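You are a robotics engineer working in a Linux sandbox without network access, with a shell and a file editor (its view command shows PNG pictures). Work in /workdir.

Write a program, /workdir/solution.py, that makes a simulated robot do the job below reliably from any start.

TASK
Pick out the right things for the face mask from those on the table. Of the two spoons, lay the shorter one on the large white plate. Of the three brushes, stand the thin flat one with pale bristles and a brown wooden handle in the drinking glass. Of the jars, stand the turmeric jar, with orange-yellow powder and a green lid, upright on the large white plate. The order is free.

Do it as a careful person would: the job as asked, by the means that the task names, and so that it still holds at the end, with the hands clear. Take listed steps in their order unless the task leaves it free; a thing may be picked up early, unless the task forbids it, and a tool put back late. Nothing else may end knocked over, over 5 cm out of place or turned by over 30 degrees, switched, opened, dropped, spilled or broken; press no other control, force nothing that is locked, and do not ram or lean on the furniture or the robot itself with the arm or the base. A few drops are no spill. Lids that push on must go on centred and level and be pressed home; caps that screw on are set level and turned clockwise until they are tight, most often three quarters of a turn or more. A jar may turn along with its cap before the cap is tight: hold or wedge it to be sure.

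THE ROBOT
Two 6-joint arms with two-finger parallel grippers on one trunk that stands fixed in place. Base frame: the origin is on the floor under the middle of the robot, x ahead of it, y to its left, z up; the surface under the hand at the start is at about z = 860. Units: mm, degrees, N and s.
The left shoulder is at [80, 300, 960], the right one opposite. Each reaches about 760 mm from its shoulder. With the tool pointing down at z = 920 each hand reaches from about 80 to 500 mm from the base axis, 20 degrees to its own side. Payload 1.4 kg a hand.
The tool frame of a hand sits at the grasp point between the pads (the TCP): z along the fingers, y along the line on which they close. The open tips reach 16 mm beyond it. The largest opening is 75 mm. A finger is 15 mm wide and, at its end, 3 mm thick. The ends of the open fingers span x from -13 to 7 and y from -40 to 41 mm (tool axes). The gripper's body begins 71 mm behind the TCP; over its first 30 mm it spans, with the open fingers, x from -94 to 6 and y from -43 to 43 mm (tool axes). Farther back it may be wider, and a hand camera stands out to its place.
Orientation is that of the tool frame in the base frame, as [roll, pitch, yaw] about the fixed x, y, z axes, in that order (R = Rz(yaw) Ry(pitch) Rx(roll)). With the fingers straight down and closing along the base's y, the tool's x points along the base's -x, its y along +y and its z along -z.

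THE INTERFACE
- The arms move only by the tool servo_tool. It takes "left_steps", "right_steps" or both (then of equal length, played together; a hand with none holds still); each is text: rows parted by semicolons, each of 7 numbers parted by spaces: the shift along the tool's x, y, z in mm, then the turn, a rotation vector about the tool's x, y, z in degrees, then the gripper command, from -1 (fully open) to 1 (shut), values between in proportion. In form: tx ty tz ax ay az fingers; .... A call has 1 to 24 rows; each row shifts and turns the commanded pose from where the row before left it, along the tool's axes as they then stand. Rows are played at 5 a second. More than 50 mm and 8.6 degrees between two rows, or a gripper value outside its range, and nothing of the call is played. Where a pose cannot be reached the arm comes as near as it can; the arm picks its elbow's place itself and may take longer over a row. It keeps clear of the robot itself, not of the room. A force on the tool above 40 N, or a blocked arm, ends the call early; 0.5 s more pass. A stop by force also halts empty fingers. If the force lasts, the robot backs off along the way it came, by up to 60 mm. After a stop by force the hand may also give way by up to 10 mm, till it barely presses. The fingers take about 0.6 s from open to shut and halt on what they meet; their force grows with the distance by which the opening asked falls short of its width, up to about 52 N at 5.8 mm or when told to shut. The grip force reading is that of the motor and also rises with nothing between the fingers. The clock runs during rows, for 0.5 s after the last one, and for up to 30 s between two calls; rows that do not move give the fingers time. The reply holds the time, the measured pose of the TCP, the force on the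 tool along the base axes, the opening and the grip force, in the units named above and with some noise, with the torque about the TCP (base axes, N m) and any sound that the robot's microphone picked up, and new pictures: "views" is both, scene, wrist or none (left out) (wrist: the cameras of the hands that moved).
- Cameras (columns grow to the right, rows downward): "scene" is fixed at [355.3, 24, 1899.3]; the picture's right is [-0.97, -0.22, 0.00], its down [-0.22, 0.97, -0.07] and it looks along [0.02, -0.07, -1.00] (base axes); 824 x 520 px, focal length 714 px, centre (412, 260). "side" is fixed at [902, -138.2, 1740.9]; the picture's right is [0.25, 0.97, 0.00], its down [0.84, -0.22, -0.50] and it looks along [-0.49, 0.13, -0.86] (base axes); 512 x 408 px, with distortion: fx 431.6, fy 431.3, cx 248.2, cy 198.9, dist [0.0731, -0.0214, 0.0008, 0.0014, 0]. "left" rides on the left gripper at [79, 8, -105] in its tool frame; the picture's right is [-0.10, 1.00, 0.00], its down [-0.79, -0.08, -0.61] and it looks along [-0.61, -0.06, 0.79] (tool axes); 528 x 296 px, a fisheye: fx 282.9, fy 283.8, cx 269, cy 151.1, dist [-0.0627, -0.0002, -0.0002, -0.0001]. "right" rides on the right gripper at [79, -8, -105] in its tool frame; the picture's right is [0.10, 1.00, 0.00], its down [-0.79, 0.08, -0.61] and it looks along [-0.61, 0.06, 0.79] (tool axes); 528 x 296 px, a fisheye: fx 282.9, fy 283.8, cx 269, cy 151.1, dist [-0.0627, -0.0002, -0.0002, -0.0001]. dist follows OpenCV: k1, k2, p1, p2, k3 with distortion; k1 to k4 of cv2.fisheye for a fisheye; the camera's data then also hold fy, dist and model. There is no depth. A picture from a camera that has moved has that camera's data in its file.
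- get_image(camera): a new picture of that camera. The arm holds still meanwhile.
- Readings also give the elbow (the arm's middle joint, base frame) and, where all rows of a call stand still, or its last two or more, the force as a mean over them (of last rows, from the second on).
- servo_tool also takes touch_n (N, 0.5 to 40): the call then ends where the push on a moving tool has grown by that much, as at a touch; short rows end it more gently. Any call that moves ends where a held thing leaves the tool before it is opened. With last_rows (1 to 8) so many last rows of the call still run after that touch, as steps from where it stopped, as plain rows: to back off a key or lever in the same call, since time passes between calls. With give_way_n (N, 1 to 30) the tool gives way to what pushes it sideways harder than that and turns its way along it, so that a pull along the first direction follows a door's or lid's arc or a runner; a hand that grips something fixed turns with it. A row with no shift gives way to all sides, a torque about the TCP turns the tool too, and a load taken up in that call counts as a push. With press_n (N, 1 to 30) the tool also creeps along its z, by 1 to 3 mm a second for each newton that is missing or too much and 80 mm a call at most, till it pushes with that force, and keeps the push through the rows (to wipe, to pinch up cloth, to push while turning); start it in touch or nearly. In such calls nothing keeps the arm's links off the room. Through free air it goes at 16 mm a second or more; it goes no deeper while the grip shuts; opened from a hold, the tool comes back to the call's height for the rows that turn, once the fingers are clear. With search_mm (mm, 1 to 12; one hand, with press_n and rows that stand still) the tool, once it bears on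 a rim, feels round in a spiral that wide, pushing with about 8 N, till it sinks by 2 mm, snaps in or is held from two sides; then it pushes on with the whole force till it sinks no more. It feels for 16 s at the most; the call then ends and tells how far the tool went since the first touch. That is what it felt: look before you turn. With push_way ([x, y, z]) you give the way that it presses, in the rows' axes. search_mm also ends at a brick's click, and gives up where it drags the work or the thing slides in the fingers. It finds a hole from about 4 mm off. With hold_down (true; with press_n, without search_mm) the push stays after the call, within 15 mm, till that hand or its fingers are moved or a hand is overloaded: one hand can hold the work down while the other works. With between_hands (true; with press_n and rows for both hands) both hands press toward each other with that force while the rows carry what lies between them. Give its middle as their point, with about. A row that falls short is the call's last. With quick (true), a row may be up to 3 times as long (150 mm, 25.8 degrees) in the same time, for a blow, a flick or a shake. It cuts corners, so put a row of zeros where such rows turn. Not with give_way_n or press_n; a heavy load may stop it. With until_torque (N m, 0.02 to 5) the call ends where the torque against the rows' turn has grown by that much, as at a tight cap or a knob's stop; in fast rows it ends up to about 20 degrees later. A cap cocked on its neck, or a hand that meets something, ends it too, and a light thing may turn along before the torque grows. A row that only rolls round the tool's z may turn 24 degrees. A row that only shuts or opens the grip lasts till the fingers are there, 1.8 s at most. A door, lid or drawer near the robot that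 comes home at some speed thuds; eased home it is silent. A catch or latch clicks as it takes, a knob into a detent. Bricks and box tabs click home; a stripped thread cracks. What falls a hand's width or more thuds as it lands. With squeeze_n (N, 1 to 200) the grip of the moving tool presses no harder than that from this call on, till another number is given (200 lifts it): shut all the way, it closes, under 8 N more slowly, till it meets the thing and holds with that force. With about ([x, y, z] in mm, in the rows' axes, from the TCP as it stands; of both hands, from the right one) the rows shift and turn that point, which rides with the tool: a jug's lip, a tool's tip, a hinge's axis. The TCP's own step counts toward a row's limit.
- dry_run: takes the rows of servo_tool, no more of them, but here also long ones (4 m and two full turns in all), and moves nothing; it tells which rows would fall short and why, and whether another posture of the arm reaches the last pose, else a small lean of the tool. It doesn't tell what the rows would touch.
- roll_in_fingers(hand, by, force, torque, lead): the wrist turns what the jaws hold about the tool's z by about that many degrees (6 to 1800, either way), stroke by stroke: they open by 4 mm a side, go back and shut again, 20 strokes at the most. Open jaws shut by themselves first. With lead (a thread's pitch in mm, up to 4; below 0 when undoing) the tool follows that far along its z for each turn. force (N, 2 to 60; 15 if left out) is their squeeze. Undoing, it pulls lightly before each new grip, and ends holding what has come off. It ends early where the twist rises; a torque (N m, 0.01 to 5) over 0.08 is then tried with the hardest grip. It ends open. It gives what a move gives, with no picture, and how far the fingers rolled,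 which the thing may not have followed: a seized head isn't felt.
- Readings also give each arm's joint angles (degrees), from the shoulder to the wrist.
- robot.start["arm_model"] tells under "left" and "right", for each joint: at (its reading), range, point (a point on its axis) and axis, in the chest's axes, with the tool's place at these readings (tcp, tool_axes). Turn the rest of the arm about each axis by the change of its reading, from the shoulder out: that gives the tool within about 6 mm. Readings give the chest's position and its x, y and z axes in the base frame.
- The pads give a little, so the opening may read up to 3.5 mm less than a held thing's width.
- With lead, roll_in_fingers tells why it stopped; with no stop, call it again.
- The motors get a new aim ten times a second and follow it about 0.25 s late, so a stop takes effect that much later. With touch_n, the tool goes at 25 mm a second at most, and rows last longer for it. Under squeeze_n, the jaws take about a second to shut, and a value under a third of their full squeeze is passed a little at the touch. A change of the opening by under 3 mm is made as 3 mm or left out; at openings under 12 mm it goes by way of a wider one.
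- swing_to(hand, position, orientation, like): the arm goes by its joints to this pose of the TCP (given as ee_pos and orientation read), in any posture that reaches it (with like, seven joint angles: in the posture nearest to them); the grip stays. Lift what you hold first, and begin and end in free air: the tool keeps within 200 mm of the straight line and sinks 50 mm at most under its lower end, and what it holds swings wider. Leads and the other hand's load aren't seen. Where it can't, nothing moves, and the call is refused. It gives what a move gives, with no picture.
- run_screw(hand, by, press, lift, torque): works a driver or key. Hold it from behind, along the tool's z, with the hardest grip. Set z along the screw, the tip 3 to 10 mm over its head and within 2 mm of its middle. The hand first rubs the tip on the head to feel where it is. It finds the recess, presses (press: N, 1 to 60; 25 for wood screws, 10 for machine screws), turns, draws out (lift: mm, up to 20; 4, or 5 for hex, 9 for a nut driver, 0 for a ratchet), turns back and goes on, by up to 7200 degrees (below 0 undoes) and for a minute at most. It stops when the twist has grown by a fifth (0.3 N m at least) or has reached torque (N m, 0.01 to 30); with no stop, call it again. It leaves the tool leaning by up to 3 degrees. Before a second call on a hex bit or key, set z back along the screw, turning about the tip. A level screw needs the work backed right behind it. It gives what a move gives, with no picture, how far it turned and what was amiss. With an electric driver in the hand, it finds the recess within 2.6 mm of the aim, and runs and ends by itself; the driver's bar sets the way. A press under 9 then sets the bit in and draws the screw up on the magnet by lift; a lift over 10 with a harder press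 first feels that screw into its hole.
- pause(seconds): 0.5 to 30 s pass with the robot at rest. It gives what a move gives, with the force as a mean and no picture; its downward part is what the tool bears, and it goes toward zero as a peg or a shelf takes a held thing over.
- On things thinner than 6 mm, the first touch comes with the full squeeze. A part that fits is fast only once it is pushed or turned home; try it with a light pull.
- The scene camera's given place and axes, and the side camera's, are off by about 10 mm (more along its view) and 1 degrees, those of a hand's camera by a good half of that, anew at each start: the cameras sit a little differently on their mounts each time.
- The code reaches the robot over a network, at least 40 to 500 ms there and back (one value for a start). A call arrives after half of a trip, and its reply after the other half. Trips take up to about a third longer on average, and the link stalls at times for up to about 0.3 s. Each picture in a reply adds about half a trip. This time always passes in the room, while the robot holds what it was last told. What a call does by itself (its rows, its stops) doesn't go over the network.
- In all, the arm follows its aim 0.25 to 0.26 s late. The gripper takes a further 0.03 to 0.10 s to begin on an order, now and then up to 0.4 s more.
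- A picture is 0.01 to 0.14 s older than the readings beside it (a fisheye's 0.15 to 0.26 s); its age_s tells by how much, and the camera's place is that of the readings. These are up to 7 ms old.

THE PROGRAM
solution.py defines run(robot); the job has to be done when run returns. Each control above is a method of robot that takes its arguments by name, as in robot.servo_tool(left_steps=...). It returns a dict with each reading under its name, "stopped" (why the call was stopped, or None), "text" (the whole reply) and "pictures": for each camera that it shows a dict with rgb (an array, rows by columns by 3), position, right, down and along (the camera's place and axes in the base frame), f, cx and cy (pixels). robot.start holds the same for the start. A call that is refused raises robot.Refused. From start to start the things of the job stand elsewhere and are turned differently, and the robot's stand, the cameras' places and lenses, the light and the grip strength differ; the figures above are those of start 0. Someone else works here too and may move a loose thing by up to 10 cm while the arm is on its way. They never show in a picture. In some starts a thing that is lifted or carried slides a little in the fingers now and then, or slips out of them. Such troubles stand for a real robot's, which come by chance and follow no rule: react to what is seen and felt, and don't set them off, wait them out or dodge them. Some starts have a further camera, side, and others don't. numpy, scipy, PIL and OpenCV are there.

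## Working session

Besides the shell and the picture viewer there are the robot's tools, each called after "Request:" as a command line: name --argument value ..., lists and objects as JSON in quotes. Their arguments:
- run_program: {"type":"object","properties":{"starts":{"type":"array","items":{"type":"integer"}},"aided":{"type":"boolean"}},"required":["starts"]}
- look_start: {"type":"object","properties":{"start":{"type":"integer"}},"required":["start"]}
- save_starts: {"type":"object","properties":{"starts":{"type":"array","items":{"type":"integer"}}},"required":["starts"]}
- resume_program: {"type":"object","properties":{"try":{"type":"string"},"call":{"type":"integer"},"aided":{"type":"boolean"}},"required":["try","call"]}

Start 0 reads:
t: 0.0
left_ee_pos: [397.1, 299.2, 886.0]
left_orientation: [179.7, 0.0, 179.4]
left_ft_force: [0.2, 0.4, -0.2]
left_torque: [0.02, -0.02, 0.01]
left_opening: 75.1
left_gripper_force: 0.0
left_joint angles: [0.3, 26.7, 0.0, 93.1, 60.2, 90.3, -0.2]
left_elbow: [199.1, 299.1, 1196.2]
right_ee_pos: [398.6, -300.8, 885.3]
right_orientation: [-179.6, 0.4, -179.7]
right_ft_force: [0.3, 0.1, -0.9]
right_torque: [-0.01, -0.02, 0.0]
right_opening: 75.1
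right_gripper_force: 0.0
right_joint angles: [0.1, 26.6, 0.0, 93.2, 59.7, 90.4, -0.3]
right_elbow: [198.1, -299.9, 1195.8]
chest position: [-0.0, 0.1, 960.1]
chest axes: [[1.0, 0.0, 0.0], [0.0, 1.0, 0.0], [0.0, 0.0, 1.0]]
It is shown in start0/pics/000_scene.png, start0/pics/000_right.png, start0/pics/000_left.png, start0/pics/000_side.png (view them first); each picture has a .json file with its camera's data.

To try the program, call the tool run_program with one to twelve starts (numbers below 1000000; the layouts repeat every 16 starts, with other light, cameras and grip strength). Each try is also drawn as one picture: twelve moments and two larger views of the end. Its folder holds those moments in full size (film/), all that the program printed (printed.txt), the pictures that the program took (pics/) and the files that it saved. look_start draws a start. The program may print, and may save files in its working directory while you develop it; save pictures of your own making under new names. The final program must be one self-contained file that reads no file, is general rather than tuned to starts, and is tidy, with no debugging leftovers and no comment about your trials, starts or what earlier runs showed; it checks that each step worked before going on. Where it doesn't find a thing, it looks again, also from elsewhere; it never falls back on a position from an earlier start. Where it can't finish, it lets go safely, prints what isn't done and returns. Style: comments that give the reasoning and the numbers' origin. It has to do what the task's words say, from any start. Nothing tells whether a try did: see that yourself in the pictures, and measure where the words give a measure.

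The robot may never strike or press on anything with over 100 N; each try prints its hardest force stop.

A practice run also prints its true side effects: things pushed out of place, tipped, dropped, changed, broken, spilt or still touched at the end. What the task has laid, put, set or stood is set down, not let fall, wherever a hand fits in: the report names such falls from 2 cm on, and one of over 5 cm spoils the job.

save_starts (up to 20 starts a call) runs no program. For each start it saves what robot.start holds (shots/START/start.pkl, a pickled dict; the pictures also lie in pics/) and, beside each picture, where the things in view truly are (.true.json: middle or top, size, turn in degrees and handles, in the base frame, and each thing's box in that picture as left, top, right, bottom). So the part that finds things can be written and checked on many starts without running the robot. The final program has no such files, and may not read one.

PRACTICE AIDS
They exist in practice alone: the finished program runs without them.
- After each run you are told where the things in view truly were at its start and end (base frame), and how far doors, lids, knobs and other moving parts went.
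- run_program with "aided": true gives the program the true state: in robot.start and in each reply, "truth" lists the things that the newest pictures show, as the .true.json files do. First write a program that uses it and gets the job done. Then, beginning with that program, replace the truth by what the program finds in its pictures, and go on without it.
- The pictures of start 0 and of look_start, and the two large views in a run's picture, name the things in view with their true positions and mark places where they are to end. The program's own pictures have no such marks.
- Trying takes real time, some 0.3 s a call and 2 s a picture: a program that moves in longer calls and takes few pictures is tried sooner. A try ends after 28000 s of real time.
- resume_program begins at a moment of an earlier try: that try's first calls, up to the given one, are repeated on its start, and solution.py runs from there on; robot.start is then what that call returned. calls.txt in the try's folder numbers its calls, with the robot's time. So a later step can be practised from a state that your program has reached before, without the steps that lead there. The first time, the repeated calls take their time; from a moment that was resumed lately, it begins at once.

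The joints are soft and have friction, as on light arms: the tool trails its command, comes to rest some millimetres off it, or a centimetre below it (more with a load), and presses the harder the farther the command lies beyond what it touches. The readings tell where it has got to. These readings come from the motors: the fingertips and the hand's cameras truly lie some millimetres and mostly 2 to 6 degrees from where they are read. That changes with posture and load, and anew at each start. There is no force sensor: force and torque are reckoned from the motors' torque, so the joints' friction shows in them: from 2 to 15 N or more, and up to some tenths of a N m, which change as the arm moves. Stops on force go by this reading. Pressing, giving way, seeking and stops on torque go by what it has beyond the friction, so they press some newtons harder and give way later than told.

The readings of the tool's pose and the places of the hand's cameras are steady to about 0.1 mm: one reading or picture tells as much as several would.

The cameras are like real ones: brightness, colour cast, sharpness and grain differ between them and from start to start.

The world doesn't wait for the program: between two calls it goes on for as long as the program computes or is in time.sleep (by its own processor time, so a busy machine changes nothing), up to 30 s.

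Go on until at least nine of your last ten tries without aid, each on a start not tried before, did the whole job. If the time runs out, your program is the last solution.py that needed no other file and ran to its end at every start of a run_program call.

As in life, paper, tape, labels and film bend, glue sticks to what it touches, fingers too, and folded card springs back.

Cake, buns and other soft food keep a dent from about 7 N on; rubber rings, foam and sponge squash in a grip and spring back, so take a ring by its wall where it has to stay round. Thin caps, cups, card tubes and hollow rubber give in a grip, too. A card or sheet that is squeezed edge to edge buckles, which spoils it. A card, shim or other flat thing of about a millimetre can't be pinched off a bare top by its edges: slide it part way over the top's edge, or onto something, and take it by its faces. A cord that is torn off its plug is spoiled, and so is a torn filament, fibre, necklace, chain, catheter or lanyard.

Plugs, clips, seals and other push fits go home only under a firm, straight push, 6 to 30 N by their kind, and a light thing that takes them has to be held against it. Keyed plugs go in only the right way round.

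```bash
cd /workdir; ls -laR . | head -60; for f in start0/pics/*.json; do echo $f; cat $f; echo; done; nproc; free -g; python3 -V; pip list 2>/dev/null
```

```text
.:
total 16
drwxr-xr-x  4 agent agent 4096 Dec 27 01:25 .
drwxr-xr-x 22 root  root  4096 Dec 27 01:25 ..
drwxr-xr-x  2 agent agent 4096 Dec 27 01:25 pics
drwxr-xr-x  3 agent agent 4096 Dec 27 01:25 start0

./pics:
total 8
drwxr-xr-x 2 agent agent 4096 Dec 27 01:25 .
drwxr-xr-x 4 agent agent 4096 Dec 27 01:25 ..

./start0:
total 12
drwxr-xr-x 3 agent agent 4096 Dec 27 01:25 .
drwxr-xr-x 4 agent agent 4096 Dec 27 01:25 ..
drwxr-xr-x 2 agent agent 4096 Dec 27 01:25 pics

./start0/pics:
total 1456
drwxr-xr-x 2 agent agent   4096 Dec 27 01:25 .
drwxr-xr-x 3 agent agent   4096 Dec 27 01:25 ..
-rw-r--r-- 1 agent agent    275 Jan  1  1970 000_left.json
-rw-r--r-- 1 agent agent 225503 Jan  1  1970 000_left.png
-rw-r--r-- 1 agent agent    274 Jan  1  1970 000_right.json
-rw-r--r-- 1 agent agent 234139 Jan  1  1970 000_right.png
-rw-r--r-- 1 agent agent    195 Jan  1  1970 000_scene.json
-rw-r--r-- 1 agent agent 658525 Jan  1  1970 000_scene.png
-rw-r--r-- 1 agent agent    273 Jan  1  1970 000_side.json
-rw-r--r-- 1 agent agent 336971 Jan  1  1970 000_side.png
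start0/pics/000_left.json
{"position": [317.4, 307.8, 991.1], "right": [0.1064, 0.9943, 0.0049], "down": [0.7856, -0.0872, 0.6125], "along": [0.6094, -0.0613, -0.7905], "f": 282.9, "cx": 269.0, "cy": 151.1, "fy": 283.8, "dist": [-0.0627, -0.0002, -0.0002, -0.0001], "model": "fisheye", "age_s": 0.195}
start0/pics/000_right.json
{"position": [319.0, -307.2, 989.6], "right": [-0.104, 0.9946, -0.0074], "down": [0.7812, 0.0862, 0.6183], "along": [0.6156, 0.0585, -0.7859], "f": 282.9, "cx": 269.0, "cy": 151.1, "fy": 283.8, "dist": [-0.0627, -0.0002, -0.0002, -0.0001], "model": "fisheye", "age_s": 0.21}
start0/pics/000_scene.json
{"position": [355.3, 24.0, 1899.3], "right": [-0.975, -0.2224, 0.0], "down": [-0.2219, 0.9726, -0.0689], "along": [0.0153, -0.0672, -0.9976], "f": 714.3, "cx": 412.0, "cy": 260.0, "age_s": 0.081}
start0/pics/000_side.json
{"position": [902.0, -138.2, 1740.9], "right": [0.2503, 0.9682, 0.0], "down": [0.8358, -0.216, -0.5048], "along": [-0.4887, 0.1263, -0.8633], "f": 431.6, "cx": 248.2, "cy": 198.9, "fy": 431.3, "dist": [0.0731, -0.0214, 0.0008, 0.0014, 0], "model": "radial", "age_s": 0.095}
2
               total        used        free      shared  buff/cache   available
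Mem:               3           0           3           0           0           3
Swap:              0           0           0
Python 3.13.15
```

View /workdir/start0/pics/000_scene.png

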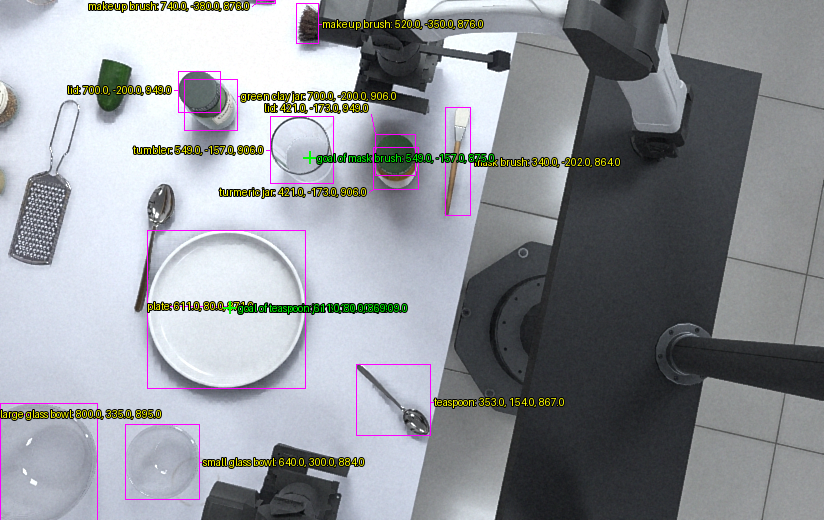

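View /workdir/start0/pics/000_side.png

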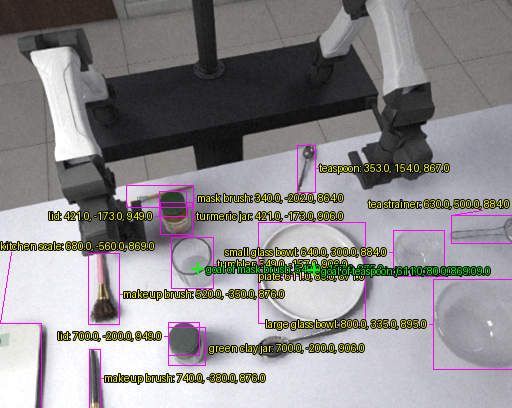

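View /workdir/start0/pics/000_left.png

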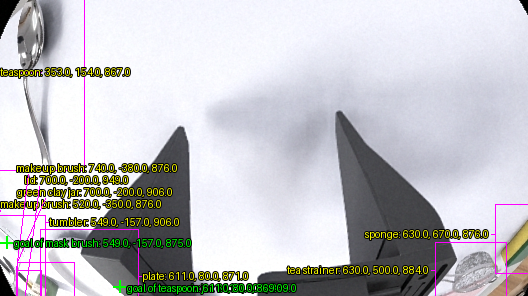

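View /workdir/start0/pics/000_right.png

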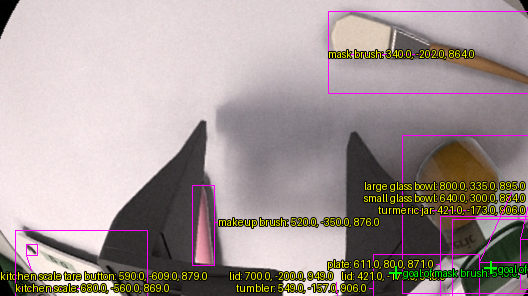

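Request:
save_starts --starts '[0,1,2,3,4,5,6,7,8,9,10,11,12,13,14,15]'

```text
shots/0: start.pkl, pics/000_scene.true.json, pics/000_right.true.json, pics/000_left.true.json, pics/000_side.true.json
shots/1: start.pkl, pics/000_scene.true.json, pics/000_right.true.json, pics/000_left.true.json, pics/000_side.true.json
shots/2: start.pkl, pics/000_scene.true.json, pics/000_right.true.json, pics/000_left.true.json, pics/000_side.true.json
shots/3: start.pkl, pics/000_scene.true.json, pics/000_right.true.json, pics/000_left.true.json, pics/000_side.true.json
shots/4: start.pkl, pics/000_scene.true.json, pics/000_right.true.json, pics/000_left.true.json, pics/000_side.true.json
shots/5: start.pkl, pics/000_scene.true.json, pics/000_right.true.json, pics/000_left.true.json, pics/000_side.true.json
shots/6: start.pkl, pics/000_scene.true.json, pics/000_right.true.json, pics/000_left.true.json, pics/000_side.true.json
shots/7: start.pkl, pics/000_scene.true.json, pics/000_right.true.json, pics/000_left.true.json, pics/000_side.true.json
shots/8: start.pkl, pics/000_scene.true.json, pics/000_right.true.json, pics/000_left.true.json, pics/000_side.true.json
shots/9: start.pkl, pics/000_scene.true.json, pics/000_right.true.json, pics/000_left.true.json, pics/000_side.true.json
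shots/10: start.pkl, pics/000_scene.true.json, pics/000_right.true.json, pics/000_left.true.json, pics/000_side.true.json
shots/11: start.pkl, pics/000_scene.true.json, pics/000_right.true.json, pics/000_left.true.json, pics/000_side.true.json
shots/12: start.pkl, pics/000_scene.true.json, pics/000_right.true.json, pics/000_left.true.json, pics/000_side.true.json
shots/13: start.pkl, pics/000_scene.true.json, pics/000_right.true.json, pics/000_left.true.json, pics/000_side.true.json
shots/14: start.pkl, pics/000_scene.true.json, pics/000_right.true.json, pics/000_left.true.json, pics/000_side.true.json
shots/15: start.pkl, pics/000_scene.true.json, pics/000_right.true.json, pics/000_left.true.json, pics/000_side.true.json
```

```bash
cd /workdir; python3 -c "
import numpy, scipy, cv2, PIL; print(numpy.__version__, scipy.__version__, cv2.__version__, PIL.__version__)"; ls -R shots | head -40; python3 -c "import torch" ; python3 -c "import sklearn"; python3 -c "import matplotlib"; which gcc g++ cc; lscpu | head -40
```

```text
2.3.5 1.16.1 4.12.0 12.3.0
shots:
0
1
10
11
12
13
14
15
2
3
4
5
6
7
8
9

shots/0:
pics
start.pkl

shots/0/pics:
000_left.json
000_left.png
000_left.true.json
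000_right.json
000_right.png
000_right.true.json
000_scene.json
000_scene.png
000_scene.true.json
000_side.json
000_side.png
000_side.true.json

shots/1:
pics
start.pkl
Traceback (most recent call last):
  File "<string>", line 1, in <module>
    import torch
ModuleNotFoundError: No module named 'torch'
Traceback (most recent call last):
  File "<string>", line 1, in <module>
    import sklearn
ModuleNotFoundError: No module named 'sklearn'
Traceback (most recent call last):
  File "<string>", line 1, in <module>
    import matplotlib
ModuleNotFoundError: No module named 'matplotlib'
which: no gcc in (/usr/local/sbin:/usr/local/bin:/usr/sbin:/usr/bin:/sbin:/bin)
which: no g++ in (/usr/local/sbin:/usr/local/bin:/usr/sbin:/usr/bin:/sbin:/bin)
which: no cc in (/usr/local/sbin:/usr/local/bin:/usr/sbin:/usr/bin:/sbin:/bin)
bash: lscpu: command not found
```

```bash
cd /workdir; python3 -c "
import pickle, json
s=pickle.load(open('shots/0/start.pkl','rb'))
for k,v in s.items():
    if k=='pictures':
        for c,p in v.items(): print(c,{a:(b.shape if a=='rgb' else b) for a,b in p.items()})
    else: print(k, repr(v))
"; cat shots/0/pics/000_scene.true.json; echo; cat shots/0/pics/000_side.true.json
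```

```text
stopped None
text 't: 0.0\nleft_ee_pos: [397.1, 299.2, 886.0]\nleft_orientation: [179.7, 0.0, 179.4]\nleft_ft_force: [0.2, 0.4, -0.2]\nleft_torque: [0.02, -0.02, 0.01]\nleft_opening: 75.1\nleft_gripper_force: 0.0\nleft_joint angles: [0.3, 26.7, 0.0, 93.1, 60.2, 90.3, -0.2]\nleft_elbow: [199.1, 299.1, 1196.2]\nright_ee_pos: [398.6, -300.8, 885.3]\nright_orientation: [-179.6, 0.4, -179.7]\nright_ft_force: [0.3, 0.1, -0.9]\nright_torque: [-0.01, -0.02, 0.0]\nright_opening: 75.1\nright_gripper_force: 0.0\nright_joint angles: [0.1, 26.6, 0.0, 93.2, 59.7, 90.4, -0.3]\nright_elbow: [198.1, -299.9, 1195.8]\nchest position: [-0.0, 0.1, 960.1]\nchest axes: [[1.0, 0.0, 0.0], [0.0, 1.0, 0.0], [0.0, 0.0, 1.0]]'
t 0.0
left_ee_pos [397.1, 299.2, 886.0]
left_orientation [179.7, 0.0, 179.4]
left_ft_force [0.2, 0.4, -0.2]
left_torque [0.02, -0.02, 0.01]
left_opening 75.1
left_gripper_force 0.0
left_joint angles [0.3, 26.7, 0.0, 93.1, 60.2, 90.3, -0.2]
left_elbow [199.1, 299.1, 1196.2]
right_ee_pos [398.6, -300.8, 885.3]
right_orientation [-179.6, 0.4, -179.7]
right_ft_force [0.3, 0.1, -0.9]
right_torque [-0.01, -0.02, 0.0]
right_opening 75.1
right_gripper_force 0.0
right_joint angles [0.1, 26.6, 0.0, 93.2, 59.7, 90.4, -0.3]
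right_elbow [198.1, -299.9, 1195.8]
chest position [-0.0, 0.1, 960.1]
chest axes [[1.0, 0.0, 0.0], [0.0, 1.0, 0.0], [0.0, 0.0, 1.0]]
scene {'position': array([ 355.3,   24. , 1899.3]), 'right': array([-0.975 , -0.2224,  0.    ]), 'down': array([-0.2219,  0.9726, -0.0689]), 'along': array([ 0.0153, -0.0672, -0.9976]), 'f': 714.3, 'cx': 412.0, 'cy': 260.0, 'age_s': 0.081, 'rgb': (520, 824, 3)}
right {'position': array([ 319. , -307.2,  989.6]), 'right': array([-0.104 ,  0.9946, -0.0074]), 'down': array([0.7812, 0.0862, 0.6183]), 'along': array([ 0.6156,  0.0585, -0.7859]), 'f': 282.9, 'cx': 269.0, 'cy': 151.1, 'fy': 283.8, 'dist': array([-0.0627, -0.0002, -0.0002, -0.0001]), 'model': 'fisheye', 'age_s': 0.21, 'rgb': (296, 528, 3)}
left {'position': array([317.4, 307.8, 991.1]), 'right': array([0.1064, 0.9943, 0.0049]), 'down': array([ 0.7856, -0.0872,  0.6125]), 'along': array([ 0.6094, -0.0613, -0.7905]), 'f': 282.9, 'cx': 269.0, 'cy': 151.1, 'fy': 283.8, 'dist': array([-0.0627, -0.0002, -0.0002, -0.0001]), 'model': 'fisheye', 'age_s': 0.195, 'rgb': (296, 528, 3)}
side {'position': array([ 902. , -138.2, 1740.9]), 'right': array([0.2503, 0.9682, 0.    ]), 'down': array([ 0.8358, -0.216 , -0.5048]), 'along': array([-0.4887,  0.1263, -0.8633]), 'f': 431.6, 'cx': 248.2, 'cy': 198.9, 'fy': 431.3, 'dist': array([ 0.0731, -0.0214,  0.0008,  0.0014,  0.    ]), 'model': 'radial', 'age_s': 0.095, 'rgb': (408, 512, 3)}
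arm_model {'left': {'at': [0.34, 26.68, 0.0, 93.07, 60.23, 90.32, -0.22], 'range': [[-148.0, 173.0], [-88.0, 118.0], [0.0, 0.0], [2.0, 175.0], [-88.0, 88.0], [2.0, 178.0], [-118.0, 118.0]], 'point': [[60.0, 300.0, -40.9], [80.0, 299.9, 0.0], [80.0, 299.9, 0.0], [198.5, 299.1, 235.9], [441.0, 297.7, 166.4], [480.5, 297.5, 92.4], [441.1, 297.9, 57.1]], 'axis': [[0.0, 0.0, -1.0], [0.006, 1.0, 0.0], [0.0, 0.0, 0.0], [0.006, 1.0, 0.0], [0.006, 1.0, 0.0], [1.0, -0.006, 0.0003], [-0.0003, -0.0055, 1.0]], 'slides': [False, False, False, False, False, False, False], 'tcp': [397.1, 299.1, -73.9], 'tool_axes': [[-1.0, 0.0098, -0.0002], [0.0098, 0.9999, 0.0055], [0.0003, 0.0055, -1.0]]}, 'right': {'at': [0.07, 26.64, 0.0, 93.24, 59.67, 90.35, -0.25], 'range': [[-148.0, 173.0], [-88.0, 118.0], [0.0, 0.0], [2.0, 175.0], [-88.0, 88.0], [2.0, 178.0], [-118.0, 118.0]], 'point': [[60.0, -300.0, -40.9], [80.0, -299.9, 0.0], [80.0, -299.9, 0.0], [198.4, -299.8, 236.0], [440.7, -299.5, 165.9], [480.8, -299.5, 92.3], [441.5, -299.7, 56.6]], 'axis': [[0.0, 0.0, 1.0], [-0.0013, 1.0, 0.0], [0.0, 0.0, 0.0], [-0.0013, 1.0, 0.0], [-0.0013, 1.0, 0.0], [-1.0, -0.0013, -0.0079], [0.0079, -0.0061, -1.0]], 'slides': [False, False, False, False, False, False, False], 'tcp': [398.6, -300.8, -74.7], 'tool_axes': [[-1.0, -0.0057, -0.0078], [-0.0056, 1.0, -0.0061], [0.0079, -0.0061, -1.0]]}}
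{"time_s": 0.0, "things": [{"name": "mask brush", "centre": [340.0, -202.0, 864.0], "size": [161.0, 23.0, 8.0], "yaw": -86.0, "tilt": 0, "foot_top_z": [859.0, 869.0], "box": [445, 107, 470, 215]}, {"name": "tumbler", "centre": [549.0, -157.0, 906.0], "size": [80.0, 78.0, 92.0], "yaw": 27.0, "tilt": 0, "foot_top_z": [860.0, 952.0], "box": [270, 116, 333, 183]}, {"name": "turmeric jar", "centre": [421.0, -173.0, 906.0], "size": [62.0, 62.0, 93.0], "yaw": 81.0, "tilt": 0, "foot_top_z": [860.0, 953.0], "box": [373, 147, 418, 189]}, {"name": "plate", "centre": [611.0, 80.0, 871.0], "size": [223.0, 223.0, 22.0], "yaw": -56.0, "tilt": 0, "foot_top_z": [860.0, 882.0], "box": [147, 230, 305, 388]}, {"name": "teaspoon", "centre": [353.0, 154.0, 867.0], "size": [140.0, 29.0, 14.0], "yaw": 149.0, "tilt": 0, "foot_top_z": [860.0, 874.0], "handles": [[370.0, 144.0, 867.0]], "box": [356, 364, 430, 435]}, {"name": "lid", "centre": [421.0, -173.0, 949.0], "size": [53.0, 52.0, 15.0], "yaw": 81.0, "tilt": 0, "foot_top_z": [941.0, 956.0], "box": [375, 134, 415, 175]}, {"name": "makeup brush", "centre": [520.0, -350.0, 876.0], "size": [173.0, 31.0, 31.0], "yaw": 0.0, "tilt": 0, "foot_top_z": [860.0, 891.0], "box": [296, 3, 318, 43]}, {"name": "small glass bowl", "centre": [640.0, 300.0, 884.0], "size": [100.0, 98.0, 49.0], "yaw": -90.0, "tilt": 0, "foot_top_z": [860.0, 909.0], "box": [125, 424, 199, 499]}, {"name": "green clay jar", "centre": [700.0, -200.0, 906.0], "size": [62.0, 62.0, 93.0], "yaw": -90.0, "tilt": 0, "foot_top_z": [860.0, 953.0], "box": [184, 79, 237, 130]}, {"name": "lid", "centre": [700.0, -200.0, 949.0], "size": [53.0, 52.0, 15.0], "yaw": -90.0, "tilt": 0, "foot_top_z": [941.0, 956.0], "box": [178, 71, 220, 112]}, {"name": "tea strainer", "centre": [630.0, 500.0, 884.0],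 "size": [184.0, 65.0, 47.0], "yaw": 75.0, "tilt": 0, "foot_top_z": [860.0, 907.0], "handles": [[620.0, 461.0, 874.0]]}, {"name": "kitchen scale tare button", "centre": [590.0, -609.0, 879.0], "handles": [[590.0, -609.0, 881.0]], "moves": "slides", "axis": [0.0, 0.0, -1.0], "now": -0.0, "shut_open": [0.0, 2.0]}, {"name": "makeup brush", "centre": [740.0, -380.0, 876.0], "size": [173.0, 31.0, 31.0], "yaw": 0.0, "tilt": 0, "foot_top_z": [860.0, 891.0], "box": [256, 0, 275, 3]}, {"name": "kitchen scale", "centre": [680.0, -560.0, 869.0], "size": [170.0, 220.0, 18.0], "yaw": -94.0, "tilt": 0, "foot_top_z": [860.0, 878.0]}, {"name": "large glass bowl", "centre": [800.0, 335.0, 895.0], "size": [160.0, 158.0, 69.0], "yaw": -90.0, "tilt": 0, "foot_top_z": [860.0, 929.0], "box": [0, 403, 97, 520]}, {"name": "sponge", "centre": [630.0, 670.0, 876.0], "corners": [[679.0, 692.0, 863.0], [591.0, 707.0, 863.0], [581.0, 648.0, 877.0], [669.0, 633.0, 889.0]], "top_z": 892.0}]}
{"time_s": 0.0, "things": [{"name": "mask brush", "centre": [340.0, -202.0, 864.0], "size": [161.0, 23.0, 8.0], "yaw": -86.0, "tilt": 0, "foot_top_z": [859.0, 869.0], "box": [126, 185, 193, 207]}, {"name": "tumbler", "centre": [549.0, -157.0, 906.0], "size": [80.0, 78.0, 92.0], "yaw": 27.0, "tilt": 0, "foot_top_z": [860.0, 952.0], "box": [171, 237, 213, 288]}, {"name": "turmeric jar", "centre": [421.0, -173.0, 906.0], "size": [62.0, 62.0, 93.0], "yaw": 81.0, "tilt": 0, "foot_top_z": [860.0, 953.0], "box": [160, 202, 192, 234]}, {"name": "plate", "centre": [611.0, 80.0, 871.0], "size": [223.0, 223.0, 22.0], "yaw": -56.0, "tilt": 0, "foot_top_z": [860.0, 882.0], "box": [258, 222, 365, 323]}, {"name": "teaspoon", "centre": [353.0, 154.0, 867.0], "size": [140.0, 29.0, 14.0], "yaw": 149.0, "tilt": 0, "foot_top_z": [860.0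, 874.0], "handles": [[370.0, 144.0, 867.0]], "box": [297, 145, 315, 192]}, {"name": "lid", "centre": [421.0, -173.0, 949.0], "size": [53.0, 52.0, 15.0], "yaw": 81.0, "tilt": 0, "foot_top_z": [941.0, 956.0], "box": [159, 191, 186, 216]}, {"name": "makeup brush", "centre": [520.0, -350.0, 876.0], "size": [173.0, 31.0, 31.0], "yaw": 0.0, "tilt": 0, "foot_top_z": [860.0, 891.0], "box": [88, 253, 119, 324]}, {"name": "small glass bowl", "centre": [640.0, 300.0, 884.0], "size": [100.0, 98.0, 49.0], "yaw": -90.0, "tilt": 0, "foot_top_z": [860.0, 909.0], "box": [393, 230, 444, 276]}, {"name": "green clay jar", "centre": [700.0, -200.0, 906.0], "size": [62.0, 62.0, 93.0], "yaw": -90.0, "tilt": 0, "foot_top_z": [860.0, 953.0], "box": [168, 327, 205, 365]}, {"name": "lid", "centre": [700.0, -200.0, 949.0], "size": [53.0, 52.0, 15.0], "yaw": -90.0, "tilt": 0, "foot_top_z": [941.0, 956.0], "box": [168, 322, 199, 355]}, {"name": "tea strainer", "centre": [630.0, 500.0, 884.0], "size": [184.0, 65.0, 47.0], "yaw": 75.0, "tilt": 0, "foot_top_z": [860.0, 907.0], "handles": [[620.0, 461.0, 874.0]], "box": [451, 215, 514, 243]}, {"name": "kitchen scale tare button", "centre": [590.0, -609.0, 879.0], "handles": [[590.0, -609.0, 881.0]], "moves": "slides", "axis": [0.0, 0.0, -1.0], "now": -0.0, "shut_open": [0.0, 2.0]}, {"name": "makeup brush", "centre": [740.0, -380.0, 876.0], "size": [173.0, 31.0, 31.0], "yaw": 0.0, "tilt": 0, "foot_top_z": [860.0, 891.0], "box": [89, 349, 100, 411]}, {"name": "kitchen scale", "centre": [680.0, -560.0, 869.0], "size": [170.0, 220.0, 18.0], "yaw": -94.0, "tilt": 0, "foot_top_z": [860.0, 878.0], "box": [-19, 323, 41, 413]}, {"name": "large glass bowl", "centre": [800.0, 335.0, 895.0], "size": [160.0, 158.0, 69.0], "yaw": -90.0, "tilt": 0, "foot_top_z": [860.0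, 929.0], "box": [433, 279, 516, 369]}, {"name": "sponge", "centre": [630.0, 670.0, 876.0], "corners": [[679.0, 692.0, 863.0], [591.0, 707.0, 863.0], [581.0, 648.0, 877.0], [669.0, 633.0, 889.0]], "top_z": 892.0}]}
```

```bash
cd /workdir; mkdir -p dev/out; cat > dev/sheet.py <<'E'
import sys, cv2, numpy as np
def sheet(files, out, cols=2, scale=1.0, labels=None):
    ims=[cv2.imread(f) if isinstance(f,str) else f for f in files]
    ims=[cv2.resize(i,None,fx=scale,fy=scale,interpolation=cv2.INTER_AREA if scale<1 else cv2.INTER_CUBIC) for i in ims]
    h=max(i.shape[0] for i in ims); w=max(i.shape[1] for i in ims)
    rows=(len(ims)+cols-1)//cols
    S=np.zeros((rows*h,cols*w,3),np.uint8)
    for k,i in enumerate(ims):
        y,x=(k//cols)*h,(k%cols)*w
        S[y:y+i.shape[0],x:x+i.shape[1]]=i
        if labels: cv2.putText(S,str(labels[k]),(x+4,y+16),cv2.FONT_HERSHEY_SIMPLEX,0.5,(0,0,255),2)
    cv2.imwrite(out,S)
E
cd dev; python3 -c "
from sheet import sheet
for j in range(4):
    r=range(4*j,4*j+4)
    sheet([f'../shots/{i}/pics/000_scene.png' for i in r], f'out/scene{j}.png',2,1.0,list(r))
"
```

```text
(no output)
```

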